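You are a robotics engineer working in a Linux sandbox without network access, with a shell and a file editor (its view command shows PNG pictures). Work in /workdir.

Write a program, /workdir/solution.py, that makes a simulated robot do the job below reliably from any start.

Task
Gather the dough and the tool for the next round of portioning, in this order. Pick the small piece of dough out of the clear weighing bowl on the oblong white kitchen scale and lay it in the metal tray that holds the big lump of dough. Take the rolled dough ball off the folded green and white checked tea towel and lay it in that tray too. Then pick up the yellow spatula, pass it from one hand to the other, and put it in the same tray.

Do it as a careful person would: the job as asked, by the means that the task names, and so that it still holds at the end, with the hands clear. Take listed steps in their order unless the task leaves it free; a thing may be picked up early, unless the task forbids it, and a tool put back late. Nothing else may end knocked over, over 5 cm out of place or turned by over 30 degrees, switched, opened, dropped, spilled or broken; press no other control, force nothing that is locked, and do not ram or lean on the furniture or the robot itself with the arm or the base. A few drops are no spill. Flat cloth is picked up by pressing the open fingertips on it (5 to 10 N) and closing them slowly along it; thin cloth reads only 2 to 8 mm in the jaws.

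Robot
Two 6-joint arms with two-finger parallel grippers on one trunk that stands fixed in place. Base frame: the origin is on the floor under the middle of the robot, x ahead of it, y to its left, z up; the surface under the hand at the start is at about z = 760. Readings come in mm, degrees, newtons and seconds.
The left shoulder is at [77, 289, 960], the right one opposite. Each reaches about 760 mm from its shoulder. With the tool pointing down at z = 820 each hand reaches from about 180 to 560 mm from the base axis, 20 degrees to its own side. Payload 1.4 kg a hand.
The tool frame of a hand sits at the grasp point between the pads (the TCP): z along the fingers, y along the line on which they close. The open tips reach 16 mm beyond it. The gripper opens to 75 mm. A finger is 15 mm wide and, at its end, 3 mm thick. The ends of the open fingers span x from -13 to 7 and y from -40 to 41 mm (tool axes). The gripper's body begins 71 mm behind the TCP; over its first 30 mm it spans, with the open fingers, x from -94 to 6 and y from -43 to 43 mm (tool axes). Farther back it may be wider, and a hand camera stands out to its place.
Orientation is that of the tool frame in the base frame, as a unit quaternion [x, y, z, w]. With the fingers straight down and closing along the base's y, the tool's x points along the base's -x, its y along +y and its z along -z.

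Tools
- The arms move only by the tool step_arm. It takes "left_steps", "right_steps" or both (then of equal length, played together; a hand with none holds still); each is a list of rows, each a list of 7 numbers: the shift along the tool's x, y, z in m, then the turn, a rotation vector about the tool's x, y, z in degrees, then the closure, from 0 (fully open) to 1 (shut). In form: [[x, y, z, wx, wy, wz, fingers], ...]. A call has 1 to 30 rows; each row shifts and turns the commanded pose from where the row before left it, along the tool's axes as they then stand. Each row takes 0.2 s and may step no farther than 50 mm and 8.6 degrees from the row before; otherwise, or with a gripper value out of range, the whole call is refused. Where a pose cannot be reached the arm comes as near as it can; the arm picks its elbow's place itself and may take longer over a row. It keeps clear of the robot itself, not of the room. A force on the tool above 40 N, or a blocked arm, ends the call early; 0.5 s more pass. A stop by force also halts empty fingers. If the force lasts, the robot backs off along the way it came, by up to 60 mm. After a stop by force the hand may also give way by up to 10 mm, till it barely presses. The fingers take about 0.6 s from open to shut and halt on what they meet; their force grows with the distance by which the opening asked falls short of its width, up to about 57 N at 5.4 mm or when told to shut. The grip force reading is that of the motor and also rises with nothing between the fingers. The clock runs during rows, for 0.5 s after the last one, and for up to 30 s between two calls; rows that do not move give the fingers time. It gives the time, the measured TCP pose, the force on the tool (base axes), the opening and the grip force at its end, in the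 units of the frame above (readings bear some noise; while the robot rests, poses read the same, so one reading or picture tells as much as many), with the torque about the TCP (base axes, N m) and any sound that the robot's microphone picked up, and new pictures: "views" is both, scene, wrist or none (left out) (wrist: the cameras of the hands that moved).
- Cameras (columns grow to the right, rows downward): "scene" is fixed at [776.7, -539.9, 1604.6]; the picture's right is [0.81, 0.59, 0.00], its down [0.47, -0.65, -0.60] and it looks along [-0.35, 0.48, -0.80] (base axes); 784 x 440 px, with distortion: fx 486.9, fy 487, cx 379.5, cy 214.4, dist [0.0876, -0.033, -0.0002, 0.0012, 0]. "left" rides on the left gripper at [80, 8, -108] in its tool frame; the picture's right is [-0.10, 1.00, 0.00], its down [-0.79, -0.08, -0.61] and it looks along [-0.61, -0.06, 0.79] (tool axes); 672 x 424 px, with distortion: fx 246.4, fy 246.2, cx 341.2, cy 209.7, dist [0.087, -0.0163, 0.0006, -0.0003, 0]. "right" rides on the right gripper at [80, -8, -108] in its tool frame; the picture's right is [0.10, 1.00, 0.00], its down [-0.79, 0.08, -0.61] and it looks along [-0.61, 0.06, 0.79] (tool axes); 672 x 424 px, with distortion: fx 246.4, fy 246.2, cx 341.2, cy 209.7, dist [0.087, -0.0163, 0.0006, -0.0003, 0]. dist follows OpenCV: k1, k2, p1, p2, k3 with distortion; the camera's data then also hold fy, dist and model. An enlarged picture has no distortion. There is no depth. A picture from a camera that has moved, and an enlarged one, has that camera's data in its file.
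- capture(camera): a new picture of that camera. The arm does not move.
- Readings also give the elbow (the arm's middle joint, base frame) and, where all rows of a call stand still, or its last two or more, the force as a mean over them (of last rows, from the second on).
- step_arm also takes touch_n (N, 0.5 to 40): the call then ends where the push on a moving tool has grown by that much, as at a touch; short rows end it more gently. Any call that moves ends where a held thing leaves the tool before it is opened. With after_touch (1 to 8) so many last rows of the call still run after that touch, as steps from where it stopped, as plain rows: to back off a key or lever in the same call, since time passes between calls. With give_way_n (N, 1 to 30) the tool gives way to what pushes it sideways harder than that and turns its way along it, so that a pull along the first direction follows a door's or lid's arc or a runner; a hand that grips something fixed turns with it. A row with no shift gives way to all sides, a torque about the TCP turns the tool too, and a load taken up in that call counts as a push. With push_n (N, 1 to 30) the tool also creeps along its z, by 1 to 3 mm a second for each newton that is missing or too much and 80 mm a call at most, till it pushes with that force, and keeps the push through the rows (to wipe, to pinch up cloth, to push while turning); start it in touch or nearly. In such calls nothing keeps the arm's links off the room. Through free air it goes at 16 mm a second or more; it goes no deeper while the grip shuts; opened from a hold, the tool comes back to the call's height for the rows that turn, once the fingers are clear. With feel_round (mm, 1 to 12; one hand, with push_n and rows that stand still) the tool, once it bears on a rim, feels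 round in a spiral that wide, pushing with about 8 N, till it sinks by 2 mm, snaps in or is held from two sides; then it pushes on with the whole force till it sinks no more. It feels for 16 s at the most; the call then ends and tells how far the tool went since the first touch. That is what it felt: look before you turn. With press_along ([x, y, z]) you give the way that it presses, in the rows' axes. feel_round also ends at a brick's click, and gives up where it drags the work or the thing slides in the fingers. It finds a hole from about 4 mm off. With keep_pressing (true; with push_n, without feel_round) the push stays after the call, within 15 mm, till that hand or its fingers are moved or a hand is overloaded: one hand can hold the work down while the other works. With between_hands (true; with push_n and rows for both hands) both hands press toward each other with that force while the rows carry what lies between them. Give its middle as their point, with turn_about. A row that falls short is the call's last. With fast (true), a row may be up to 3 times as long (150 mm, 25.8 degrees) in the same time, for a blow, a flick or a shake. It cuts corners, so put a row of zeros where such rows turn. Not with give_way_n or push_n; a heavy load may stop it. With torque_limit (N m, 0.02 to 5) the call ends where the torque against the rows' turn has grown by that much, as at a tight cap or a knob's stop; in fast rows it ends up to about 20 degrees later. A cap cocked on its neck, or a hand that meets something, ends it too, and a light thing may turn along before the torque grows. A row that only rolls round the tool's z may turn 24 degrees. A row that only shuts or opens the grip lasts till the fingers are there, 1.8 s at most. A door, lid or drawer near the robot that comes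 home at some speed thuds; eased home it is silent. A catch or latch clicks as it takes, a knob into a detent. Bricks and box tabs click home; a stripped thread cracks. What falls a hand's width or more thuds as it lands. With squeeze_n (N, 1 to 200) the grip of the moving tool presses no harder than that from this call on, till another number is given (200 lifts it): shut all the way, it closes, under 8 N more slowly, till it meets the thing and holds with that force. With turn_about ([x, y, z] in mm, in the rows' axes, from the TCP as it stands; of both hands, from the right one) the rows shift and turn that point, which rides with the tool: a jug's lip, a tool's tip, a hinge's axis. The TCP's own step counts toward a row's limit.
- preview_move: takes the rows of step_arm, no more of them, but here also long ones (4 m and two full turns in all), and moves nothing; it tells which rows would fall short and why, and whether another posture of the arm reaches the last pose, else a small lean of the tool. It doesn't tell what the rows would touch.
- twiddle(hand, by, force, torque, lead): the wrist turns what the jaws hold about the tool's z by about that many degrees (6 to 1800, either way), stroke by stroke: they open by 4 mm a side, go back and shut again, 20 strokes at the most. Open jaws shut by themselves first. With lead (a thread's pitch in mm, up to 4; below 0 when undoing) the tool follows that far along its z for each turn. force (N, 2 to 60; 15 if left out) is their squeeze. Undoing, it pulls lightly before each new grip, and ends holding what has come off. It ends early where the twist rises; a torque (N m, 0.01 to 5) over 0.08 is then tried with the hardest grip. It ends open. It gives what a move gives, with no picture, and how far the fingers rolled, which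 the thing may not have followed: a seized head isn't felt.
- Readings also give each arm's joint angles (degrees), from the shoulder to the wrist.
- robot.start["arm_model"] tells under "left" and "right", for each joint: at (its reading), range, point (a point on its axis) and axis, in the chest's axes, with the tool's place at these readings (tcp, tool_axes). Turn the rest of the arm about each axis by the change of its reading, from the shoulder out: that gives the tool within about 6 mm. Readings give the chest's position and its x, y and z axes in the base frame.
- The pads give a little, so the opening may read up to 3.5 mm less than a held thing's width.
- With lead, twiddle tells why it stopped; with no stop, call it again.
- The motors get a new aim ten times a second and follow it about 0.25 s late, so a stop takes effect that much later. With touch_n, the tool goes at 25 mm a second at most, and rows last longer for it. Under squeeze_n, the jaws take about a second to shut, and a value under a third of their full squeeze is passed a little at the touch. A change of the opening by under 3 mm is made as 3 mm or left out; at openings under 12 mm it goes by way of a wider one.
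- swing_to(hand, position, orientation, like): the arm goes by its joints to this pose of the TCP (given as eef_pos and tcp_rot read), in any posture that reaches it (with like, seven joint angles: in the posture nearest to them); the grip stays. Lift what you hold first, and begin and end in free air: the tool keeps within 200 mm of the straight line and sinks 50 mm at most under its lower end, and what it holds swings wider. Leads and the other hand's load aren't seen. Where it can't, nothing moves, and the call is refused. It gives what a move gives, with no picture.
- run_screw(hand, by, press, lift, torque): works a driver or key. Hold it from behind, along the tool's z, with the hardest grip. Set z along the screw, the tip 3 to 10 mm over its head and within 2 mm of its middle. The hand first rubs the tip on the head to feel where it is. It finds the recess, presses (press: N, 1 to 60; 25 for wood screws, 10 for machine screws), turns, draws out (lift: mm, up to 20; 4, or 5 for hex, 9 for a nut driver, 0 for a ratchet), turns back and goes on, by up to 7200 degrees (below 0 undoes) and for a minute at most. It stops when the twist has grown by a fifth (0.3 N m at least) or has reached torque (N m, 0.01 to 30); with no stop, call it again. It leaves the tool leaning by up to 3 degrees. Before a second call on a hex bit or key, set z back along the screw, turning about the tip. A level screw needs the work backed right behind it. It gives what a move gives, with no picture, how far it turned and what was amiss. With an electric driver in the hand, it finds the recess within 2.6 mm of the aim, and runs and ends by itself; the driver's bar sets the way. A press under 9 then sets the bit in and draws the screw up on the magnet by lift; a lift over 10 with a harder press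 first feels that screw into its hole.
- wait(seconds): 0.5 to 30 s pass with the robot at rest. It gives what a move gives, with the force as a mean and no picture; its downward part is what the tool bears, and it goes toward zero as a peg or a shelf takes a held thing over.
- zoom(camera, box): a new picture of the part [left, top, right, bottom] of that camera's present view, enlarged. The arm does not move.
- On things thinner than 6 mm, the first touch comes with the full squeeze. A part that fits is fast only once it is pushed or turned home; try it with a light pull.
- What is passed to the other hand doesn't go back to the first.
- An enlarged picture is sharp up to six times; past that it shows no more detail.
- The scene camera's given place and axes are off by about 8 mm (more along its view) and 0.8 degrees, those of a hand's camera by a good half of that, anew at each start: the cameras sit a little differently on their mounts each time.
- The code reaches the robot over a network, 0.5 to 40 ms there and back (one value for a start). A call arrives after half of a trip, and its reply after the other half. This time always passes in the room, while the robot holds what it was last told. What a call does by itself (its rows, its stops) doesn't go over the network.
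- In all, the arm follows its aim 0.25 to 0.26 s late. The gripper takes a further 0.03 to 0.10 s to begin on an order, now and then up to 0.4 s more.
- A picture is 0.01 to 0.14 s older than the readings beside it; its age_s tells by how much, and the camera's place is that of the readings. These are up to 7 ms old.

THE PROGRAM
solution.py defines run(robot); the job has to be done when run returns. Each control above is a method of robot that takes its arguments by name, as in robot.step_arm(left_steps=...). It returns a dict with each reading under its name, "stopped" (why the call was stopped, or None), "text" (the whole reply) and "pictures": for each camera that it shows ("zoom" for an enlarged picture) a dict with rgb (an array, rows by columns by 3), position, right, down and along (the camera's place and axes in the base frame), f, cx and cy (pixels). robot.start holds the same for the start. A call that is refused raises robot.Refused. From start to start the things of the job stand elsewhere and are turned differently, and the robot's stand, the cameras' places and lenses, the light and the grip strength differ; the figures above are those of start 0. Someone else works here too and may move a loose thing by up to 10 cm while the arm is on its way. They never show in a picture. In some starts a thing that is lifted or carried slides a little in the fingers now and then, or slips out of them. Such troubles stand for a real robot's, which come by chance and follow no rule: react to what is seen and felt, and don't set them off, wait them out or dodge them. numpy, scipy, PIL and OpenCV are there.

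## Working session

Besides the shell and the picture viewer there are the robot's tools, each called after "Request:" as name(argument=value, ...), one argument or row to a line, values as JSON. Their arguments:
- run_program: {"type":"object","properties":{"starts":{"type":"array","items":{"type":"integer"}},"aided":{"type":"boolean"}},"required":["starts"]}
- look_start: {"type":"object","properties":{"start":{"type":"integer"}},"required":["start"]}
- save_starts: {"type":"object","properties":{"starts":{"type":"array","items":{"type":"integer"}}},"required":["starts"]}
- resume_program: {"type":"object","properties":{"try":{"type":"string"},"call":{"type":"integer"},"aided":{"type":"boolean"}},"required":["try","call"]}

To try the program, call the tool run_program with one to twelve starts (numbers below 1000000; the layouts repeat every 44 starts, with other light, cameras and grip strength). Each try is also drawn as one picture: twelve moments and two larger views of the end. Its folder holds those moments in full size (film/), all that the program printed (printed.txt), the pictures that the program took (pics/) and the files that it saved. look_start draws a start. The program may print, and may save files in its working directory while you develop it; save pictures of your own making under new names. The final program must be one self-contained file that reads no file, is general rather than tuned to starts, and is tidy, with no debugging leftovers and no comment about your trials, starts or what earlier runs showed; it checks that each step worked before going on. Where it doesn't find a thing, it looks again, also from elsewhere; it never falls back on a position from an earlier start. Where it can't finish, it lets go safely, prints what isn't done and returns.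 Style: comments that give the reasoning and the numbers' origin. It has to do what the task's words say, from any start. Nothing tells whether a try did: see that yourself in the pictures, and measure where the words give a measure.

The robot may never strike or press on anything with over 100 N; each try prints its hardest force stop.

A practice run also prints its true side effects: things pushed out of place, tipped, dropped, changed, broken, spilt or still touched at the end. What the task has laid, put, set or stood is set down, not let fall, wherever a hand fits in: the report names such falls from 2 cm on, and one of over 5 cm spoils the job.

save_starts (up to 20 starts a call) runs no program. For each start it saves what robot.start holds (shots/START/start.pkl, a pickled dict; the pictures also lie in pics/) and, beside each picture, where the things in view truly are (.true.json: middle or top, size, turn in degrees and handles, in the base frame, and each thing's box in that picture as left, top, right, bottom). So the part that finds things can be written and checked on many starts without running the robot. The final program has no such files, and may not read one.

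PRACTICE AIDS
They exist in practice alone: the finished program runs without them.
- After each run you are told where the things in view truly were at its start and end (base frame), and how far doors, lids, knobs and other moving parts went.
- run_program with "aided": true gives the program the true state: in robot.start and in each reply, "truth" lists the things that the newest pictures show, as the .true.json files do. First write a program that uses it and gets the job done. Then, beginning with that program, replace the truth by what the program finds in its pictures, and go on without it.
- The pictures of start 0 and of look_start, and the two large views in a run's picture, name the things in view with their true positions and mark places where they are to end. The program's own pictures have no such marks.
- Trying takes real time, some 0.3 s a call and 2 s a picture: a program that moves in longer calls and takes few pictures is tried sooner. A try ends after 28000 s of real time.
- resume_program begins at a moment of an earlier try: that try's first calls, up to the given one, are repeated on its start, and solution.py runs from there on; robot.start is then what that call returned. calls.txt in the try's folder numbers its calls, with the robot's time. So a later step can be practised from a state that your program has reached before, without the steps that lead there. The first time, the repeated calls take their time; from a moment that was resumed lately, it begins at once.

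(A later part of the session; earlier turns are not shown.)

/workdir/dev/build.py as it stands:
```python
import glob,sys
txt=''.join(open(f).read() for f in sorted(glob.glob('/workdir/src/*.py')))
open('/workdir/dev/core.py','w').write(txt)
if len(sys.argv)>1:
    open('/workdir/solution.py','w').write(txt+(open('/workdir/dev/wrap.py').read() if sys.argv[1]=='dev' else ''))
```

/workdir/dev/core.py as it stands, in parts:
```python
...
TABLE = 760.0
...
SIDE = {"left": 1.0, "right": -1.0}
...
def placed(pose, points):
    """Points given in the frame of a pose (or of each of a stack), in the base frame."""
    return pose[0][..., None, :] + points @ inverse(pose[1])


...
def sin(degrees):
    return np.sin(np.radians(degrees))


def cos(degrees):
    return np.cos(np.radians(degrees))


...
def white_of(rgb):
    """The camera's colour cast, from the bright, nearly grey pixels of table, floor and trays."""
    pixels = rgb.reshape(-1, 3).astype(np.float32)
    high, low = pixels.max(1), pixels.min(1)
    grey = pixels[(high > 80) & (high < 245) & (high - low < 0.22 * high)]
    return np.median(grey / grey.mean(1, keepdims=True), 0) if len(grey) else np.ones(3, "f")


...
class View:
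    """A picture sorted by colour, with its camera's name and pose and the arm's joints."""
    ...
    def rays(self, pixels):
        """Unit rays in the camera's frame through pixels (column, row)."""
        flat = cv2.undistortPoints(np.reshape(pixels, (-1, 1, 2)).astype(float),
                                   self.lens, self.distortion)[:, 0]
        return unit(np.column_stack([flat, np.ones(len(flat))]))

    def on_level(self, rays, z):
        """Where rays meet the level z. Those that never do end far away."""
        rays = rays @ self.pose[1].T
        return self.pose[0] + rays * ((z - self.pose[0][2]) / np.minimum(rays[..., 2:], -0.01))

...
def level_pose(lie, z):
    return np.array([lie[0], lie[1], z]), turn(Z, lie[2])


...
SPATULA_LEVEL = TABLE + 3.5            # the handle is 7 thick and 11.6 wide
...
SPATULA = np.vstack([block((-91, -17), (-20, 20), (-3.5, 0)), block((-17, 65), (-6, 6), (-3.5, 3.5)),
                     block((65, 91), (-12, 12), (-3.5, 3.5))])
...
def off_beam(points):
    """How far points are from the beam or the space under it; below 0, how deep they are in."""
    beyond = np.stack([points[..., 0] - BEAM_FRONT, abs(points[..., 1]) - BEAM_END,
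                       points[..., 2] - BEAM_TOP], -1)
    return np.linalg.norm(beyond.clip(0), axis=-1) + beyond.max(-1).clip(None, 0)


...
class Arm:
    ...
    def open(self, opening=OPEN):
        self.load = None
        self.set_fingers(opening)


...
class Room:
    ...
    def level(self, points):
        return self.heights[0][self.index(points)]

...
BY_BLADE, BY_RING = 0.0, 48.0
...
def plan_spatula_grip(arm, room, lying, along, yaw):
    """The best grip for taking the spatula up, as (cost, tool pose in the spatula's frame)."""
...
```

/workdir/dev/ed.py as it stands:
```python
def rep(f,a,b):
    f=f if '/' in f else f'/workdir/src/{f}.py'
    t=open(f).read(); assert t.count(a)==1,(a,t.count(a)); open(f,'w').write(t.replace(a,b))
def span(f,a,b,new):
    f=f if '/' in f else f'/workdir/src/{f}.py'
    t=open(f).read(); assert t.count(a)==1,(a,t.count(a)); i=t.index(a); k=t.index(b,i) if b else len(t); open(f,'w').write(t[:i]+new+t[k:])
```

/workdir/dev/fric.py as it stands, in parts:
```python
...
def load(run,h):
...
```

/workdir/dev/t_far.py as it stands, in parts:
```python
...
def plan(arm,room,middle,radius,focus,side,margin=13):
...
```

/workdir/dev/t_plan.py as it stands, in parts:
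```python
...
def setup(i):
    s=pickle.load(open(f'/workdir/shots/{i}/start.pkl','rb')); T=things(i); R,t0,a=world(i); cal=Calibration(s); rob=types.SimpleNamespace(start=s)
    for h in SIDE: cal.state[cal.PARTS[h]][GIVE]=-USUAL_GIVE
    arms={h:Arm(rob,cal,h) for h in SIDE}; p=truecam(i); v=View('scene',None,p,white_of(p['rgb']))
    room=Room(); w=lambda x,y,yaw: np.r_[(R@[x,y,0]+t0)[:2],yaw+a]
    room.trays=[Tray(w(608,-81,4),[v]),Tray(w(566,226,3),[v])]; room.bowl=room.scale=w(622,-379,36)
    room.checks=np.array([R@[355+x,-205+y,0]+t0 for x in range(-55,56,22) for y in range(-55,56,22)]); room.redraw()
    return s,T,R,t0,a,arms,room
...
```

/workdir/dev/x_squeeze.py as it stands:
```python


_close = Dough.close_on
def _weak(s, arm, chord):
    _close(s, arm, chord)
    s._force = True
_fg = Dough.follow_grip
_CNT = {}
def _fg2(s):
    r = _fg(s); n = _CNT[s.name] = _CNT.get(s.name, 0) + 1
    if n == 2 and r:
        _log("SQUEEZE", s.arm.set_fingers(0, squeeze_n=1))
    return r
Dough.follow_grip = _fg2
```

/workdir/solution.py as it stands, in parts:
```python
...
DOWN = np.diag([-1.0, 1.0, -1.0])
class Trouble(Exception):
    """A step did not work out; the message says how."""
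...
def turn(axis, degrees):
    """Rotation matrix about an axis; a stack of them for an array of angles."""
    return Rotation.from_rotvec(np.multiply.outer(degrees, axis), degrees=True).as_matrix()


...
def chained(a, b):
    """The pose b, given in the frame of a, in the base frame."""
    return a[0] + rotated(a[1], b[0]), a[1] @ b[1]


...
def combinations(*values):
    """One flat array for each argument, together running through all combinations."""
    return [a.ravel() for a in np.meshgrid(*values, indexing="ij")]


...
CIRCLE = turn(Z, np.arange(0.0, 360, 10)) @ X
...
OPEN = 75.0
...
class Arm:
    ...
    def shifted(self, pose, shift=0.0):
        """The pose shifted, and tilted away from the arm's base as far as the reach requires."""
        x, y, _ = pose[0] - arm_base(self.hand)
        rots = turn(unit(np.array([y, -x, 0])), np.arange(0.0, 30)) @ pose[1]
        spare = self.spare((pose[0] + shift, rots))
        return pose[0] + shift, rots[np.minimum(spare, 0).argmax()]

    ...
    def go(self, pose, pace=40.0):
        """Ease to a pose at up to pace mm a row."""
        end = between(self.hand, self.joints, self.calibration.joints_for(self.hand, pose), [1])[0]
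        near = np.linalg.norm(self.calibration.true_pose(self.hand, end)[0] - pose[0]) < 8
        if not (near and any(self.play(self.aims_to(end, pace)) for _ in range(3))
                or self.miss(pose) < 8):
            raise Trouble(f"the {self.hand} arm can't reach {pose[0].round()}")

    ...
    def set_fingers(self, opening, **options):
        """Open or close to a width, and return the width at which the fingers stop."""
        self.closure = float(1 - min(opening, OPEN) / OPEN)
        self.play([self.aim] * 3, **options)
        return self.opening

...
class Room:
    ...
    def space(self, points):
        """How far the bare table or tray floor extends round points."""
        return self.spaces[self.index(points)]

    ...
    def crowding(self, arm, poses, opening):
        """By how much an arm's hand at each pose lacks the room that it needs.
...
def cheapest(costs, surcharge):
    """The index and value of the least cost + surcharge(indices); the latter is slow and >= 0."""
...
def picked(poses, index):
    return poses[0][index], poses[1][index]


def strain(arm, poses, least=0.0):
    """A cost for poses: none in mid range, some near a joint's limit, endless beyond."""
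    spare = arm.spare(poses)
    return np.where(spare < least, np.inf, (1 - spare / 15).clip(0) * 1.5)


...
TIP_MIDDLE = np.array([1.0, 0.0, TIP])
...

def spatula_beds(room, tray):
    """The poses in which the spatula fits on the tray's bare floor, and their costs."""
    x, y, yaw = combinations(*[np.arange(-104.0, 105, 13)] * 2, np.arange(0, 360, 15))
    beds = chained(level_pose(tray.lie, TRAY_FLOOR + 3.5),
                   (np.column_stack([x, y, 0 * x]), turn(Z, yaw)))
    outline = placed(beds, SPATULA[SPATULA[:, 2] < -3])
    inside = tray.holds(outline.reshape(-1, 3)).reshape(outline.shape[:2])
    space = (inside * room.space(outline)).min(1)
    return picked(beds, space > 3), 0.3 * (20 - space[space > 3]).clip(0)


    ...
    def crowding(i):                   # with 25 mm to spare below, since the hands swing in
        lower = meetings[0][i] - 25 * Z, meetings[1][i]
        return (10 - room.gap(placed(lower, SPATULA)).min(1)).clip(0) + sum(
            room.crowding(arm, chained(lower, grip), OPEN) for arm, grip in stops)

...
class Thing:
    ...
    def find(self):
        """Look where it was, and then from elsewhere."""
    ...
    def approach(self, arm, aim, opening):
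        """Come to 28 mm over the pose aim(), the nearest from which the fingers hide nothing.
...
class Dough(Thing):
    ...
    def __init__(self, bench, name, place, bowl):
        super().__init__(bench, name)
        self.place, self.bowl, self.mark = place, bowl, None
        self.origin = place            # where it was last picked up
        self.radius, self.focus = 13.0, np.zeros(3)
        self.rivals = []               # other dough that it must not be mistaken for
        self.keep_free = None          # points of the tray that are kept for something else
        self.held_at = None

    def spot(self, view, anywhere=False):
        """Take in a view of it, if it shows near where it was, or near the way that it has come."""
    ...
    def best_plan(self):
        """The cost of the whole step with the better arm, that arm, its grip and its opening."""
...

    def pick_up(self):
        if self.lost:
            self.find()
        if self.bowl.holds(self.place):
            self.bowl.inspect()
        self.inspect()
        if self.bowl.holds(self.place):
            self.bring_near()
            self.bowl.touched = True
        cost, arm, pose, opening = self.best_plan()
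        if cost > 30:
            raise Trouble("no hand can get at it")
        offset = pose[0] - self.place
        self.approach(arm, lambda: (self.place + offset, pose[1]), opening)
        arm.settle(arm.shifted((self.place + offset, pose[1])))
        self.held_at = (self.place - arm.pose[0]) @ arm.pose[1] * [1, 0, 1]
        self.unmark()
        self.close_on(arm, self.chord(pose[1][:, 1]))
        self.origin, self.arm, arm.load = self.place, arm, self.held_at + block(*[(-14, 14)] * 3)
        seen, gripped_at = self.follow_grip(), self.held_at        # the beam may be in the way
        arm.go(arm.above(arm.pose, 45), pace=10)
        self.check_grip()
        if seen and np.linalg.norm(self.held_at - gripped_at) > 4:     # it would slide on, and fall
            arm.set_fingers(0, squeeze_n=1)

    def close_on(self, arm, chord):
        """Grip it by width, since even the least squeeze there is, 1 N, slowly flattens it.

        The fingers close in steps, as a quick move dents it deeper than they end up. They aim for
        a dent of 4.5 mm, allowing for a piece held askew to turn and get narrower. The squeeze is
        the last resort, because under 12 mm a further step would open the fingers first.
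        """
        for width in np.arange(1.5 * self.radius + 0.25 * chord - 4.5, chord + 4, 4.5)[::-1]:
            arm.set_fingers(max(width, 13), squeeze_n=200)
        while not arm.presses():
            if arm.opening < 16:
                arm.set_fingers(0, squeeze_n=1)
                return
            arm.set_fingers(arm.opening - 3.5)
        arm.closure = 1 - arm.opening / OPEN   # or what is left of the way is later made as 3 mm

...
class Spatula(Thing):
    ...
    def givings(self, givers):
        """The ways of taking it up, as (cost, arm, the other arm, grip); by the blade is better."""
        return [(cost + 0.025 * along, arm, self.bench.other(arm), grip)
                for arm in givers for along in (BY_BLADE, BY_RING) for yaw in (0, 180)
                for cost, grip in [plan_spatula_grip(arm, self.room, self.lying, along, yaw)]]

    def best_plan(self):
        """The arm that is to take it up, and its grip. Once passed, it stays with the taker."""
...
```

View /workdir/runs/040_start76/film.png

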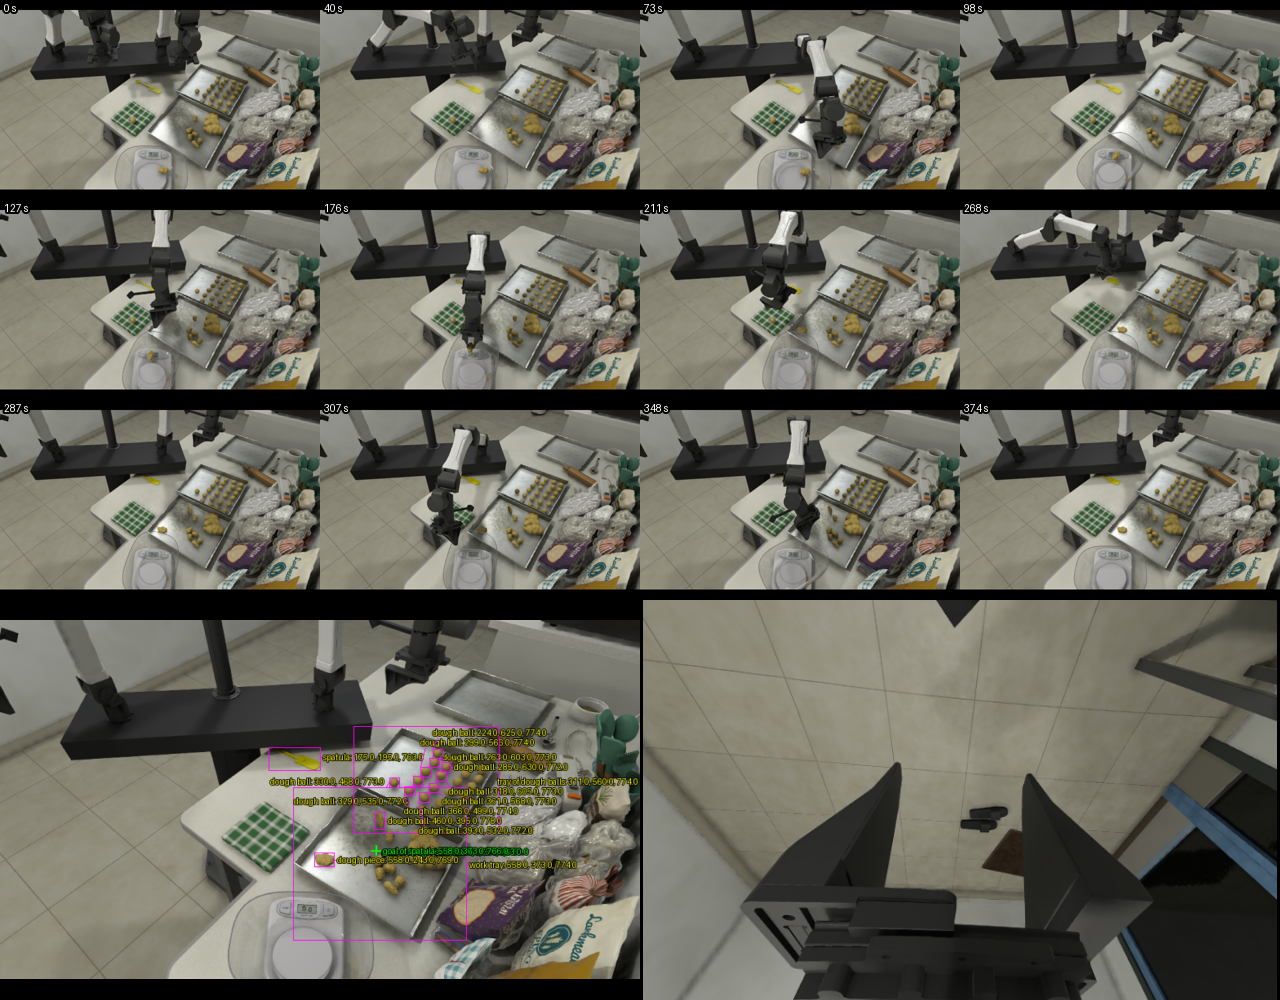

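```bash
cd /workdir; cat > dev/t_moves.py <<'EOF'
import pickle,sys,glob,numpy as np
np.set_printoptions(precision=0,suppress=True)
tot=0
for d in sorted(sum([glob.glob(f'/workdir/runs/{p}') for p in sys.argv[1:]],[])):
    try: R=pickle.load(open(d+'/rec.pkl','rb'))
    except Exception: continue
    last={}; o=[]; held=False
    for i,(n,k,r) in enumerate(R):
        if n=='step_arm':
            h='left' if 'left_steps' in k else 'right'
            if k[h+'_steps'][-1][6]==1 and 7<r[h+'_gripper_width']<15 and r[h+'_grasp_force']>10: held=True; break
            p=np.array(r[h+'_eef_pos'])
        for t in r.get('truth') or []:
            if 'centre' not in t or 'dough ' in t['name'][:6] and 'lump' not in t['name']: continue
            c=np.array(t['centre']); nm=t['name']
            if nm in last and np.linalg.norm(c-last[nm][0])>20 and 'bowl' not in nm and 'button' not in nm:
                o.append('%d %s %s %s-> %s %s d=%s hand %s %s'%(i,nm,last[nm][0][:2],last[nm][1],c[:2],t.get('yaw'),(c-last[nm][0])[:2],h,p))
            last[nm]=(c,t.get('yaw'))
    if last and (held or o): tot+=1
    if o: print(d.split('/')[-1],*o)
print(tot)
EOF
python dev/t_moves.py '0*'; python - <<'EOF'
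import glob,json,numpy as np
S=[]
for f in sorted(glob.glob('/workdir/shots/*/pics/*scene.true.json')):
    j=json.load(open(f)); L=j if isinstance(j,list) else j.get('things') or list(j.values())[0]
    for t in L:
        if t['name']=='spatula': S.append((int(f.split('/')[3]),*t.get('centre',t.get('middle'))[:2],t.get('yaw',t.get('turn'))))
S=np.array(S); print(len(S), np.percentile(S[:,1],[0,10,25,50,75,90,100]), np.percentile(S[:,2],[0,10,50,90,100]))
EOF
```

```text
013_start2 71 spatula [306.  73.] 101.0-> [272. 119.] 101.0 d=[-34.  46.] hand left [310.  69. 842.]
017_start7 171 bottle cap [1002. -230.] 10.0-> [1027. -255.] 40.0 d=[ 25. -25.] hand right [ 665. -296.  884.] 172 bottle cap [1027. -255.] 40.0-> [1002. -230.] 10.0 d=[-25.  25.] hand right [ 637. -280.  883.]
019_start17 33 bottle cap [1002. -430.] 10.0-> [1014. -386.] -115.0 d=[12. 44.] hand right [ 684. -484.  860.] 34 bottle cap [1014. -386.] -115.0-> [1002. -430.] 10.0 d=[-12. -44.] hand right [ 655. -490.  894.] 34 bottle cap [1002. -430.] 10.0-> [1027. -456.] 40.0 d=[ 25. -26.] hand right [ 655. -490.  894.] 35 bottle cap [1027. -456.] 40.0-> [1002. -430.] 10.0 d=[-25.  26.] hand right [ 654. -489.  909.] 53 bottle cap [1002. -430.] 10.0-> [1014. -386.] -115.0 d=[12. 44.] hand right [ 689. -477.  872.] 54 bottle cap [1014. -386.] -115.0-> [1002. -430.] 10.0 d=[-12. -44.] hand right [ 689. -478.  872.] 54 bottle cap [1002. -430.] 10.0-> [1014. -386.] -115.0 d=[12. 44.] hand right [ 689. -478.  872.] 55 bottle cap [1014. -386.] -115.0-> [1002. -430.] 10.0 d=[-12. -44.] hand right [ 653. -480.  897.]
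019_start4 31 bottle cap [ 952. -430.] 10.0-> [ 964. -386.] -115.0 d=[12. 44.] hand right [ 626. -480.  873.] 32 bottle cap [ 964. -386.] -115.0-> [ 952. -430.] 10.0 d=[-12. -44.] hand right [ 627. -478.  873.] 32 bottle cap [ 952. -430.] 10.0-> [ 964. -386.] -115.0 d=[12. 44.] hand right [ 627. -478.  873.] 33 bottle cap [ 964. -386.] -115.0-> [ 952. -430.] 10.0 d=[-12. -44.] hand right [ 598. -482.  909.] 78 bottle cap [ 952. -430.] 10.0-> [ 977. -456.] 40.0 d=[ 25. -26.] hand right [ 615. -494.  856.] 79 bottle cap [ 977. -456.] 40.0-> [ 952. -430.] 10.0 d=[-25.  26.] hand right [ 622. -490.  863.] 79 bottle cap [ 952. -430.] 10.0-> [ 977. -456.] 40.0 d=[ 25. -26.] hand right [ 622. -490.  863.] 80 bottle cap [ 977. -456.] 40.0-> [ 952. -430.] 10.0 d=[-25.  26.] hand right [ 622. -487.  868.] 80 bottle cap [ 952. -430.] 10.0-> [ 977. -456.] 40.0 d=[ 25. -26.] hand right [ 622. -487.  868.] 81 bottle cap [ 977. -456.] 40.0-> [ 952. -430.] 10.0 d=[-25.  26.] hand right [ 592. -473.  869.]
019_start7 32 bottle cap [1002. -230.] 10.0-> [1027. -255.] 40.0 d=[ 25. -25.] hand right [ 683. -311.  858.] 33 bottle cap [1027. -255.] 40.0-> [1002. -230.] 10.0 d=[-25.  25.] hand right [ 712. -310.  853.] 33 bottle cap [1002. -230.] 10.0-> [1027. -255.] 40.0 d=[ 25. -25.] hand right [ 712. -310.  853.] 34 bottle cap [1027. -255.] 40.0-> [1002. -230.] 10.0 d=[-25.  25.] hand right [ 710. -309.  841.] 34 bottle cap [1002. -230.] 10.0-> [1027. -255.] 40.0 d=[ 25. -25.] hand right [ 710. -309.  841.] 35 bottle cap [1027. -255.] 40.0-> [1002. -230.] 10.0 d=[-25.  25.] hand right [ 682. -325.  868.] 35 bottle cap [1002. -230.] 10.0-> [1027. -255.] 40.0 d=[ 25. -25.] hand right [ 682. -325.  868.] 36 bottle cap [1027. -255.] 40.0-> [1002. -230.] 10.0 d=[-25.  25.] hand right [ 680. -323.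  909.] 36 bottle cap [1002. -230.] 10.0-> [1027. -255.] 40.0 d=[ 25. -25.] hand right [ 680. -323.  909.]
020_start7 32 bottle cap [1002. -230.] 10.0-> [1027. -255.] 40.0 d=[ 25. -25.] hand right [ 678. -303.  868.] 33 bottle cap [1027. -255.] 40.0-> [1002. -230.] 10.0 d=[-25.  25.] hand right [ 678. -303.  868.] 33 bottle cap [1002. -230.] 10.0-> [1027. -255.] 40.0 d=[ 25. -25.] hand right [ 678. -303.  868.] 34 bottle cap [1027. -255.] 40.0-> [1002. -230.] 10.0 d=[-25.  25.] hand right [ 678. -307.  867.] 34 bottle cap [1002. -230.] 10.0-> [1027. -255.] 40.0 d=[ 25. -25.] hand right [ 678. -307.  867.] 35 bottle cap [1027. -255.] 40.0-> [1002. -230.] 10.0 d=[-25.  25.] hand right [ 678. -308.  866.] 35 bottle cap [1002. -230.] 10.0-> [1027. -255.] 40.0 d=[ 25. -25.] hand right [ 678. -308.  866.] 36 bottle cap [1027. -255.] 40.0-> [1002. -230.] 10.0 d=[-25.  25.] hand right [ 674. -335.  906.] 36 bottle cap [1002. -230.] 10.0-> [1027. -255.] 40.0 d=[ 25. -25.] hand right [ 674. -335.  906.]
021_start0 77 spatula [259.  87.] -172.0-> [274. 177.] 169.0 d=[15. 90.] hand left [259.  90. 834.]
021_start16 106 spatula [ 231. -135.] -88.0-> [ 289. -165.] -80.0 d=[ 58. -30.] hand left [ 238. -106.  840.]
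031_start14 32 bottle cap [ 952. -380.] 10.0-> [ 977. -406.] 40.0 d=[ 25. -26.] hand right [ 629. -442.  850.] 33 bottle cap [ 977. -406.] 40.0-> [ 952. -380.] 10.0 d=[-25.  26.] hand right [ 629. -442.  850.] 33 bottle cap [ 952. -380.] 10.0-> [ 977. -406.] 40.0 d=[ 25. -26.] hand right [ 629. -442.  850.] 34 bottle cap [ 977. -406.] 40.0-> [ 952. -380.] 10.0 d=[-25.  26.] hand right [ 647. -454.  850.] 34 bottle cap [ 952. -380.] 10.0-> [ 977. -406.] 40.0 d=[ 25. -26.] hand right [ 647. -454.  850.] 35 bottle cap [ 977. -406.] 40.0-> [ 952. -380.] 10.0 d=[-25.  26.] hand right [ 644. -453.  846.] 35 bottle cap [ 952. -380.] 10.0-> [ 977. -406.] 40.0 d=[ 25. -26.] hand right [ 644. -453.  846.] 36 bottle cap [ 977. -406.] 40.0-> [ 952. -380.] 10.0 d=[-25.  26.] hand right [ 639. -473.  890.] 36 bottle cap [ 952. -380.] 10.0-> [ 977. -406.] 40.0 d=[ 25. -26.] hand right [ 639. -473.  890.]
031_start21 34 bottle cap [ 952. -430.] 10.0-> [ 977. -455.] 40.0 d=[ 25. -25.] hand right [ 625. -485.  857.] 35 bottle cap [ 977. -455.] 40.0-> [ 952. -430.] 10.0 d=[-25.  25.] hand right [ 624. -484.  854.] 35 bottle cap [ 952. -430.] 10.0-> [ 977. -455.] 40.0 d=[ 25. -25.] hand right [ 624. -484.  854.] 36 bottle cap [ 977. -455.] 40.0-> [ 952. -430.] 10.0 d=[-25.  25.] hand right [ 621. -507.  902.] 36 bottle cap [ 952. -430.] 10.0-> [ 977. -455.] 40.0 d=[ 25. -25.] hand right [ 621. -507.  902.]
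039_start34 128 spatula [ 232. -179.] -48.0-> [271. -99.] -31.0 d=[39. 80.] hand left [ 222. -164.  844.]
040_start26 89 spatula [232.  36.] 45.0-> [225. -37.] 44.0 d=[ -7. -73.] hand left [226.  27. 806.]
040_start76 122 spatula [247. 198.] 50.0-> [175. 195.] 53.0 d=[-72.  -3.] hand right [237. 181. 843.]
040_start83 206 spatula [ 310. -154.] -45.0-> [ 250. -170.] -50.0 d=[-60. -16.] hand left [ 306. -138.  840.]
49
80 [206.   231.9  243.75 261.   307.   328.3  351.  ] [-179.   -50.3   27.5  126.   207. ]
```

View /workdir/start0/pics/000_scene.png

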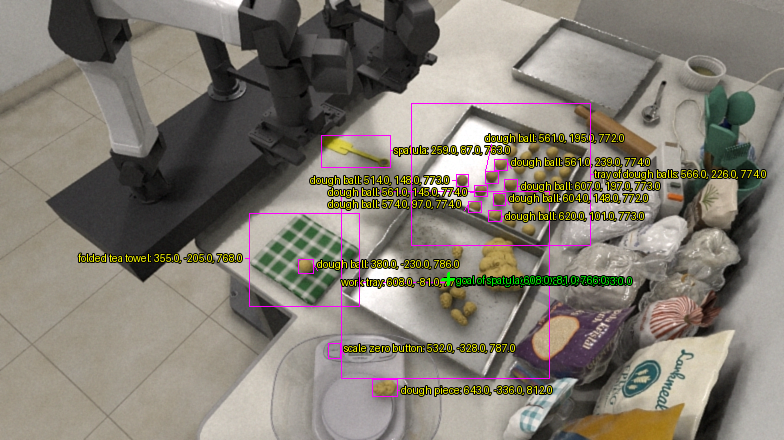

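```bash
cd /workdir; cat dev/t_spplan.py; cat dev/replay.py | head -60; sed -n 1,100p src/d_find.py
```

```text
from t_plan import *
for i in (list(map(int,sys.argv[1:])) or range(40)):
    s,T,R,t0,a,arms,room=setup(i); t=time.time(); o=[]
    sp=T['spatula']; lying=level_pose([*sp['centre'][:2],sp['yaw']+180],SPATULA_LEVEL)
    beds=spatula_beds(room,room.trays[0])
    G=[(c,arms[g],arms[OTHER[g]],gv) for g in SIDE for al in (BY_BLADE,BY_RING) for yaw in (0,180) for c,gv in [plan_spatula_grip(arms[g],room,lying,al,yaw)]]
    try: giver,giving,taking,meeting=plan_pass(room,beds,G)
    except Trouble as e: print(i,e,time.time()-t); continue
    t=time.time()-t; taker=arms[OTHER[giver.hand]]
    c1=[g[0] for g in G if g[3] is giving][0]; c2,pl=plan_spatula_place(taker,room,beds,taking); c3=plan_meeting(giver,taker,room,giving,taking)[0]
    print('%2d'%i,giver.hand[0],'%4.1f %4.1f %4.1f'%(c1,c2,c3),'give',giving[0][0].round(),(90-steepness(giving[1][:,2])).round(),'take',taking[0][0].round(),(90-steepness(taking[1][:,2])).round(),'meet',meeting[0],meeting[1][:,0].round(1)*10,meeting[1][:,2].round(1)*10,'roll',steepness(pl[1][:,1]).round(),round(t,1),flush=True)
"""replay(run, hook): run the run's own solution.py on its recorded replies; hook(n, name, kwargs, reply, G) after each call"""
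import pickle, sys, numpy as np, io, contextlib
class Done(BaseException): pass
def replay(run, hook=None, upto=10**9, src=None):
    rec=pickle.load(open(f'/workdir/runs/{run}/rec.pkl','rb'))
    txt=open(src or f'/workdir/runs/{run}/solution.py').read().split('# ======== development only')[0]
    G={'__name__':'sol'}; exec(compile(txt,'sol','exec'),G)
    init=G['Bench'].__init__
    def bi(s,robot): G['B']=s; init(s,robot)
    G['Bench'].__init__=bi
    di=G['Dough'].__init__
    def dd(s,*a,**k): G.setdefault('D',[]).append(s); di(s,*a,**k)
    G['Dough'].__init__=dd
    class R:
        Refused=type('Refused',(Exception,),{}); start=rec[0][2]; n=0
        def __getattr__(s,name):
            def call(**k):
                if hook: hook(s.n,rec,G)      # state after call n
                s.n+=1
                if s.n>upto or s.n>=len(rec): raise Done
                assert rec[s.n][0]==name,(s.n,name,rec[s.n][0])
                return rec[s.n][2]
            return call
    try: G['run'](R())
    except Done: pass
    return G,rec
def truth(rec,n,name,near=None):
    for i in range(n,-1,-1):
        ts=[t for t in rec[i][2].get('truth') or [] if t['name']==name and 'centre' in t]
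        if near is not None: ts=[t for t in ts if np.linalg.norm(np.array(t['centre'])-near)<40]
        if ts: return ts[0],i
    return None,None

# ---------------------------------------------------------------- the things and their shapes
# Sizes are measured from top-down pictures. A thing that lies level has a "lie": x, y and yaw.

def level_pose(lie, z):
    return np.array([lie[0], lie[1], z]), turn(Z, lie[2])


def own_plane(lie, points):
    """The x and y of points in a level thing's own frame."""
    return ((points[..., :2] - lie[:2]) @ turn(Z, lie[2])[:2, :2]).T


# The spatula's frame: the origin in the middle of its length, x toward the ring, z up.
SPATULA_LEVEL = TABLE + 3.5            # the handle is 7 thick and 11.6 wide
SPATULA_ENDS = np.array([[-91.5, 0, -2.0], [77.5, 0, 0]])     # blade's tip, ring's middle
SPATULA = np.vstack([block((-91, -17), (-20, 20), (-3.5, 0)), block((-17, 65), (-6, 6), (-3.5, 3.5)),
                     block((65, 91), (-12, 12), (-3.5, 3.5))])


def off_spatula(origin, rays):
    """By how much rays from one origin (all in the spatula's frame) miss it; below 0 they hit."""
    def crossing(z):
        return (origin + rays * (z - origin[2]) / rays[:, 2:]).T[:2]

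    def off_box(x, y, start, end, half_width, corner):
        x, y = abs(x - (start + end) / 2) - (end - start) / 2 + corner, abs(y) - half_width + corner
        return np.hypot(x.clip(0), y.clip(0)) + np.maximum(x, y).clip(None, 0) - corner

    misses = []
    for face in (-1, 1):
        x, y = crossing(-2 + 1.3 * face)
        misses.append(off_box(x, y, -91.5, -16.5, 20, np.where(x < -55, 15, 5)))
        misses.append(off_box(*crossing(3.5 * face), -41, 66, 5.8, 0))
        x, y = crossing(1.5 * face)
        misses.append(abs(np.hypot(x - 77.5, y) - 10.4) - 3.1)
    return np.min(misses, 0)


def yellow_outline(view, keep):
    """Rays through the edge of the yellow patches, where keep(rays) holds and nothing cuts them."""
    edge = view.yellow & ~ndimage.binary_erosion(view.yellow)
    rows, columns = np.nonzero(edge & ~ndimage.binary_dilation(view.hidden, iterations=2))
    if not len(rows):
        return np.zeros((0, 3))
    rays = view.rays(np.column_stack([columns, rows]))
    rays = rays[keep(rays)]
    return rays[::len(rays) // 400 + 1]


def fit_spatula(outlines, guess, play):
    """Fit the spatula to outlines [(view, rays)], near a guess and within play (3 turns, 3 shifts).

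    Returns the pose and the share of the outline that it explains.
    """
    def misses(x):
        pose = chained(guess, small_pose(x[:6] * play))
        out = []
        for view, rays in outlines:
            origin, rot = chained(undone(pose), view.pose)
            pixel = np.linalg.norm(origin) / view.f
            out.append(off_spatula(origin, rays @ rot.T) / pixel + 0.7 + 0.25 * x[6])
        return np.concatenate(out)

    def weighed(x, width):
        # The edges of things in front of it fall inside the outline, so big misses count little.
        # Neighbouring pixels err alike, so each counts as a third.
        miss = misses(x)
        return np.r_[np.sign(miss) * width * np.sqrt(np.log1p((miss / width) ** 2)) / 3, x]

    x = np.zeros(7)                    # the last is by how much blur has fattened the patch
    for width in (6.0, 1.0):
        x = least_squares(weighed, x, args=(width,), max_nfev=25, ftol=1e-4).x
    return chained(guess, small_pose(x[:6] * play)), np.mean(abs(misses(x)) < 2)


def find_spatula(view, level=SPATULA_LEVEL, play=(1, 1, 20, 30, 30, 3)):
    """The pose of the spatula, lying about level, or None."""
    labels, _ = ndimage.label(ndimage.binary_dilation(view.yellow, iterations=2))
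    found = ndimage.value_indices(labels * view.yellow, ignore_value=0).values()
    for rows, columns in sorted(found, key=lambda patch: -len(patch[0]))[:2]:
        points = view.on_level(view.rays(np.column_stack([columns, rows])), level)
        middle = points.mean(0)
        axis = np.linalg.svd(points - middle, full_matrices=False)[2][0]
        along = (points - middle) @ axis
        rays = yellow_outline(view, lambda r: np.linalg.norm(
            view.on_level(r, level) - middle, axis=1) < 170)
        if len(rays) < 50 or not 70 < np.ptp(along) < 260:
            continue
        # Either end may be the blade, and either may be hidden.
        fits = [fit_spatula([(view, rays)], (middle + axis * (end - 91 * np.sign(end)),
                                             turn(Z, atan2(axis[1], axis[0]) + flip)), np.array(play))
                for flip in (0, 180)
                for end in (along.min(), along.max())[:1 if np.ptp(along) > 170 else 2]]
        pose, share = max(fits, key=lambda fit: fit[1])
        if share > 0.75:
            return pose
    return None
```

```bash
cd /workdir; cat dev/t_plan.py | head -40; python dev/build.py; python - <<'EOF'
import sys,pickle; sys.path.insert(0,'dev')
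from core import *
s=pickle.load(open('shots/0/start.pkl','rb')); p=s['pictures']['scene']
v=View('scene',None,p,white_of(p['rgb']))
print(v.on_level(v.rays(np.array([[195,243],[230,207],[300,137],[440,20],[262,303],[285,318],[205,420]])),760).round())
EOF
```

```text
import sys; sys.path.insert(0,'/workdir/dev')
from core import *
import pickle,types,time
from truecam import things,truecam,world
np.set_printoptions(precision=0,suppress=True,linewidth=190)
def setup(i):
    s=pickle.load(open(f'/workdir/shots/{i}/start.pkl','rb')); T=things(i); R,t0,a=world(i); cal=Calibration(s); rob=types.SimpleNamespace(start=s)
    for h in SIDE: cal.state[cal.PARTS[h]][GIVE]=-USUAL_GIVE
    arms={h:Arm(rob,cal,h) for h in SIDE}; p=truecam(i); v=View('scene',None,p,white_of(p['rgb']))
    room=Room(); w=lambda x,y,yaw: np.r_[(R@[x,y,0]+t0)[:2],yaw+a]
    room.trays=[Tray(w(608,-81,4),[v]),Tray(w(566,226,3),[v])]; room.bowl=room.scale=w(622,-379,36)
    room.checks=np.array([R@[355+x,-205+y,0]+t0 for x in range(-55,56,22) for y in range(-55,56,22)]); room.redraw()
    return s,T,R,t0,a,arms,room
def describe(h,pose):
    q=inverse_kinematics(h,pose); return np.r_[90-steepness(pose[1][:,2]),steepness(pose[1][:,1]),q[4:]]
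if __name__=='__main__':
  for i in (list(map(int,sys.argv[1:])) or range(40)):
    s,T,R,t0,a,arms,room=setup(i); t=time.time(); o=[]
    for n,ax in (('dough piece',R@[cos(36),sin(36),0]*12),('dough ball',np.zeros(3))):
        c=np.array(T[n]['centre']); P=[(*plan_dough_grip(arms[h],room,c,ax),h) for h in SIDE]; cost,pose,op,h=min(P,key=lambda p:p[0])
        held=(c-pose[0])@pose[1]; pc,pp=plan_dough_place(arms[h],room,room.trays[0],held,None)
        o+=[h[0],round(np.linalg.norm((c-arm_base(h))[:2])),'c%.1f'%cost,'crowd %.1f'%room.crowding(pose,op),describe(h,pose),'z%.0f'%held[2],'place %.1f'%pc,'|']
    print(i,*o,round(time.time()-t,1),flush=True)
[[ 141. -311.  760.]
 [ 130. -204.  760.]
 [ 108.   48.  760.]
 [ 120.  673.  760.]
 [ 348. -329.  760.]
 [ 404. -327.  760.]
 [ 421. -531.  760.]]
```

```bash
cd /workdir/dev; nproc; cat > t_moved.py <<'EOF'
from t_plan import *
from multiprocessing import Pool
def one(i):
    s,T,R,t0,a,arms,room=setup(i); rng=np.random.default_rng(i); out=[]
    sp=T['spatula']
    for k in range(24):
        d=rng.uniform(50,100); an=rng.uniform(0,360)
        lie=[sp['centre'][0]+d*cos(an),sp['centre'][1]+d*sin(an),sp['yaw']+180+rng.uniform(-20,20)]
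        lying=level_pose(lie,SPATULA_LEVEL); pts=placed(lying,SPATULA)
        w=(pts-t0)@R
        if w[:,0].min()<110: continue
        free=pts[off_beam(pts)>8]
        if len(free) and room.level(free).max()>TABLE+1: continue
        c=min(plan_spatula_grip(arms[g],room,lying,al,yaw)[0] for g in SIDE for al in (BY_BLADE,BY_RING) for yaw in (0,180))
        out.append((i,*lie,c,pts[:,0].max(),placed(lying,np.array([[-50.,0,0],[48,0,0]]))[:,0]))
    return out
if __name__=='__main__':
    O=sum(Pool(4).map(one,range(40)),[]); pickle.dump(O,open('moved.pkl','wb'))
    c=np.array([o[4] for o in O]); print(len(O),[(t,(c>t).mean().round(3)) for t in (3,6,10,15,25)])
    for o in O:
        if o[4]>6: print(o[0],np.array(o[1:4]),'c %.0f'%o[4],'xmax %.0f'%o[5],'blade,ring',o[6])
EOF
time python t_moved.py
```

```text
2
721 [(3, np.float64(0.06)), (6, np.float64(0.037)), (10, np.float64(0.033)), (15, np.float64(0.029)), (25, np.float64(0.029))]
3 [177.  14. 103.] c 90 xmax 216 blade,ring [188. 166.]
3 [185. 119. 103.] c 12 xmax 226 blade,ring [197. 174.]
5 [173. 208. 154.] c 39 xmax 263 blade,ring [218. 130.]
11 [161.  80. 278.] c 90 xmax 186 blade,ring [154. 168.]
11 [168.  -8. 284.] c 41 xmax 203 blade,ring [156. 180.]
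12 [181.  56. 277.] c 11 xmax 205 blade,ring [175. 187.]
13 [169.  73. 113.] c 90 xmax 223 blade,ring [188. 150.]
13 [163. -69. 116.] c 90 xmax 221 blade,ring [185. 141.]
16 [ 180. -220.   79.] c 9 xmax 209 blade,ring [170. 189.]
16 [ 171. -159.   88.] c 90 xmax 190 blade,ring [169. 172.]
16 [ 173. -197.   98.] c 90 xmax 206 blade,ring [180. 167.]
23 [190. -65. 112.] c 8 xmax 242 blade,ring [208. 172.]
23 [180.  38. 121.] c 31 xmax 244 blade,ring [205. 155.]
25 [168. 136. 152.] c 89 xmax 258 blade,ring [212. 125.]
25 [148. 196. 146.] c 91 xmax 235 blade,ring [190. 109.]
25 [157. 222. 143.] c 91 xmax 242 blade,ring [197. 119.]
26 [172.  16. 239.] c 90 xmax 236 blade,ring [198. 147.]
27 [165. 110.  76.] c 90 xmax 199 blade,ring [153. 176.]
27 [172. 145.  77.] c 14 xmax 204 blade,ring [161. 183.]
31 [173.  11. 260.] c 90 xmax 208 blade,ring [181. 165.]
31 [178. -11. 245.] c 88 xmax 235 blade,ring [199. 158.]
31 [179.  63. 246.] c 88 xmax 234 blade,ring [199. 159.]
31 [187. -30. 245.] c 8 xmax 243 blade,ring [208. 166.]
31 [178.  -5. 256.] c 90 xmax 220 blade,ring [191. 166.]
31 [163.  84. 249.] c 90 xmax 214 blade,ring [181. 146.]
32 [157. 240. 222.] c 91 xmax 238 blade,ring [194. 121.]
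34 [ 172. -205.  123.] c 90 xmax 238 blade,ring [199. 146.]
real	1m25.271s
user	2m40.371s
sys	0m2.670s
```

```bash
cd /workdir/dev; python - <<'EOF'
from ed import *
rep('g_plan','''def spatula_beds(room, tray):''','''def plan_spatula_press(arm, room, lying):
    """The best way to put the shut fingertips on the spatula, as (cost, tool pose in its frame)."""
    along, across, yaw, tilt = combinations(np.arange(-75.0, 80, 15), [-10, 0, 10],
                                            np.arange(0, 360, 15), np.arange(-20, 41, 10))
    rots = turn(Z, yaw) @ turn(Y, tilt) @ DOWN
    presses = np.column_stack([along, across, 0 * along]) - rots @ TIP_MIDDLE, rots
    poses = chained(lying, presses)
    edge = np.where(along < -25, 20, 6) - abs(across)  # the blade is the easiest to hit
    costs = strain(arm, poses) + 0.05 * abs(tilt) + np.where(edge > 0, 0.2 * (20 - edge), np.inf)
    best, cost = cheapest(costs, lambda i: room.crowding(arm, picked(poses, i), 0.0))
    return cost, None if best is None else picked(presses, best)


def spatula_beds(room, tray):''')
rep('i_job','''    def pick_up(self):
        self.find()
        arm, grip = self.best_plan()
''','''    def draw_out(self):
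        """Press on what sticks out from under the beam, and drag it toward the most open table."""
        arms = [self.arm] if self.passed else self.bench.arms.values()
        if min(giving[0] for giving in self.givings(arms)) < 8:
            return
        cost, press, arm = min(((*plan_spatula_press(arm, self.room, self.lying), arm)
                                for arm in arms), key=lambda plan: plan[0])
        if cost > 12:
            raise Trouble("it lies too far under the beam")
        self.approach(arm, lambda: chained(self.lying, press), 0)
        pose = chained(self.lying, press)
        way = 60 * CIRCLE[self.room.space(pose[0] + 60 * CIRCLE).argmax()]
        for shift in (-6 * Z, way - 6 * Z, way + 40 * Z):  # 6 mm too deep press with about 10 N
            arm.go(arm.shifted(pose, shift), pace=8)
        self.find()

    def pick_up(self):
        self.find()
        if off_beam(placed(self.lying, SPATULA)).min() < 20:
            self.draw_out()
        arm, grip = self.best_plan()
''')
span('i_job','''        for width in np.arange(1.5 * self.radius''','''        while not arm.presses():''','''        last = max(min(1.5 * self.radius + 0.25 * chord - 4.5, self.dented_to - 3.5), 13)
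        for width in np.arange(last, chord + 4, 4.5)[::-1]:
            arm.set_fingers(width, squeeze_n=200)
''')
rep('i_job','''        arm.closure = 1 - arm.opening / OPEN   # or''','''        self.dented_to = arm.opening
        arm.closure = 1 - arm.opening / OPEN   # or''')
rep('i_job','''        self.held_at = None

''','''        self.held_at, self.dented_to = None, OPEN      # where it sits in the tool, and how wide

''')
rep('i_job','''        a dent of 4.5 mm, allowing for a piece held askew to turn and get narrower. The squeeze is
        the last resort, because under 12 mm a further step would open the fingers first.''','''        a dent of 4.5 mm, allowing for a piece held askew to turn and get narrower, and past any
        earlier dent. The squeeze is the last resort: under 12 mm a step opens the fingers first.''')
EOF
cat > x_resume.py <<'EOF'


_OLD = _pk.load(open("/workdir/runs/%s/rec.pkl" % RES[0], "rb"))
class _Hybrid:
    def __init__(s, robot): s._r, s.start, s.Refused, s.n = robot, _OLD[0][2], robot.Refused, 0
    def __getattr__(s, name):
        def call(**k):
            s.n += 1
            if s.n > RES[1]: return getattr(s._r, name)(**k)
            assert _OLD[s.n][0] == name, (s.n, name, _OLD[s.n][0])
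            return _OLD[s.n][2]
        return call
_run2 = run
def run(robot): _run2(_Hybrid(robot))
EOF
cd ..; python dev/build.py dev; cat dev/x_squeeze.py >> solution.py; echo 'RES=("040_start76",128)' >> solution.py; cat dev/x_resume.py >> solution.py; sed -n 126,130p runs/040_start76/calls.txt; grep -h "follow_grip\|presses\|SQUEEZE" runs/040_start{76,26,27}/log.txt | grep -v "grip \[" | cut -c1-50 | tr '\n' ' '
```

```text
126 278.0 s step_arm
127 280.1 s step_arm
128 281.7 s step_arm
129 281.7 s capture
130 282.8 s capture
[73] presses True 20.6 (0.0s) [74] follow_grip True [ 3.2 -0.  12.3] err [3.1 6. [76] follow_grip True [ 3.1 -0.  12.2] err [3.4 5. [77] SQUEEZE 12.9 [82] follow_grip True [ 3.5 -0.  12.5] err [4.1 2. [102] presses True 22.8 (0.0s) [103] follow_grip True [ 1.  -0.   8.4] err [5.5 2 [105] follow_grip True [ 1.1 -0.   8.5] err [4.2 4 [106] SQUEEZE 12.2 [109] follow_grip True [ 2.8 -0.   9.6] err [ 1.   [35] presses True 21.0 (0.0s) [36] follow_grip True [ 3.8  0.  13. ] err [-4.    [38] follow_grip True [ 6.7  0.  14.9] err [-7.4 - [39] SQUEEZE 10.4 [44] follow_grip True [ 7.8  0.  15.6] err [-9.4   [64] presses True 23.4 (0.0s) [65] follow_grip True [-0.6  0.  10.9] err [-6.  - [67] follow_grip True [-0.4  0.  11.1] err [-6.7 - [68] SQUEEZE 11.5 [73] follow_grip True [ 0.9  0.  12. ] err [-6.2   [36] presses True 20.1 (0.0s) [37] follow_grip True [ 3.5  0.  10.4] err [ 4.1 - [39] follow_grip True [ 3.7  0.  10.6] err [ 2.6 - [40] SQUEEZE 12.2 [45] follow_grip True [ 6.6  0.  12.6] err [-0.2 - [74] presses False 23.1 (0.0s) [83] presses False 20.1 (0.0s) [92] presses False 17.2 (0.0s) [94] presses True 13.5 (0.0s) [95] follow_grip True [-0.8  0.   9.7] err [ 5.8 - [97] follow_grip True [-0.9  0.   9.7] err [ 4.8 - [98] SQUEEZE 9.2 [103] follow_grip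 True [ 0.3  0.  10.5] err [ 5.3  
```

Request:
resume_program(
  try="040_start76",
  call=128,
  aided=true,
)

```text
start 76: the program ran to its end; ended at 558 s after 111 calls; force stops 0; side effects: none; picture: runs/041_start76/film.png
truly, at the start (base frame, mm): dough piece middle [763.0, 218.0, 812.0]; work tray top [558.0, 373.0, 763.0], turned -41.0 degrees; dough ball middle [502.0, 106.0, 786.0]; spatula middle [247.0, 198.0, 763.0], turned 50.0 degrees; work tray middle [558.0, 373.0, 774.0], turned -41.0 degrees; dough ball middle [330.0, 468.0, 773.0]; dough ball middle [407.0, 474.0, 774.0]; dough ball middle [366.0, 499.0, 774.0]; dough ball middle [329.0, 535.0, 772.0]; dough ball middle [438.0, 510.0, 773.0]; dough ball middle [393.0, 532.0, 772.0]; dough piece middle [510.0, 410.0, 770.0]; dough ball middle [299.0, 566.0, 774.0]; tray of dough balls middle [311.0, 560.0, 774.0], turned -42.0 degrees; dough ball middle [361.0, 568.0, 773.0]; folded tea towel middle [467.0, 106.0, 768.0], turned -45.0 degrees
truly, at the end (base frame, mm): dough piece middle [558.0, 243.0, 769.0]; work tray top [558.0, 373.0, 763.0], turned -41.0 degrees; dough ball middle [460.0, 395.0, 778.0]; spatula middle [543.0, 318.0, 766.0], turned 167.0 degrees; work tray middle [558.0, 373.0, 774.0], turned -41.0 degrees; dough ball middle [330.0, 468.0, 773.0]; dough ball middle [299.0, 566.0, 774.0]; dough ball middle [329.0, 535.0, 772.0]; dough ball middle [263.0, 603.0, 773.0]; tray of dough balls middle [311.0, 560.0, 774.0], turned -42.0 degrees; dough ball middle [366.0, 499.0, 774.0]; dough ball middle [224.0, 625.0, 774.0]; dough ball middle [318.0, 605.0, 773.0]; dough ball middle [361.0, 568.0, 773.0]; dough ball middle [285.0, 630.0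, 772.0]; dough ball middle [393.0, 532.0, 772.0]
truly, parts that move: scale zero button slides from 0 (shut) to 2 (open) mm: -0 at the start, -0 to -0 on the way, -0 at the end; scale power button slides from 0 (shut) to 2 (open) mm: -0 at the start, -0 to -0 on the way, -0 at the end; round scale tare button slides from 0 (shut) to 2 (open) mm: -0 at the start, -0 to -0 on the way, -0 at the end
the spatula: it has been moved
the spatula: the left arm can't reach [216. 243. 845.]
```

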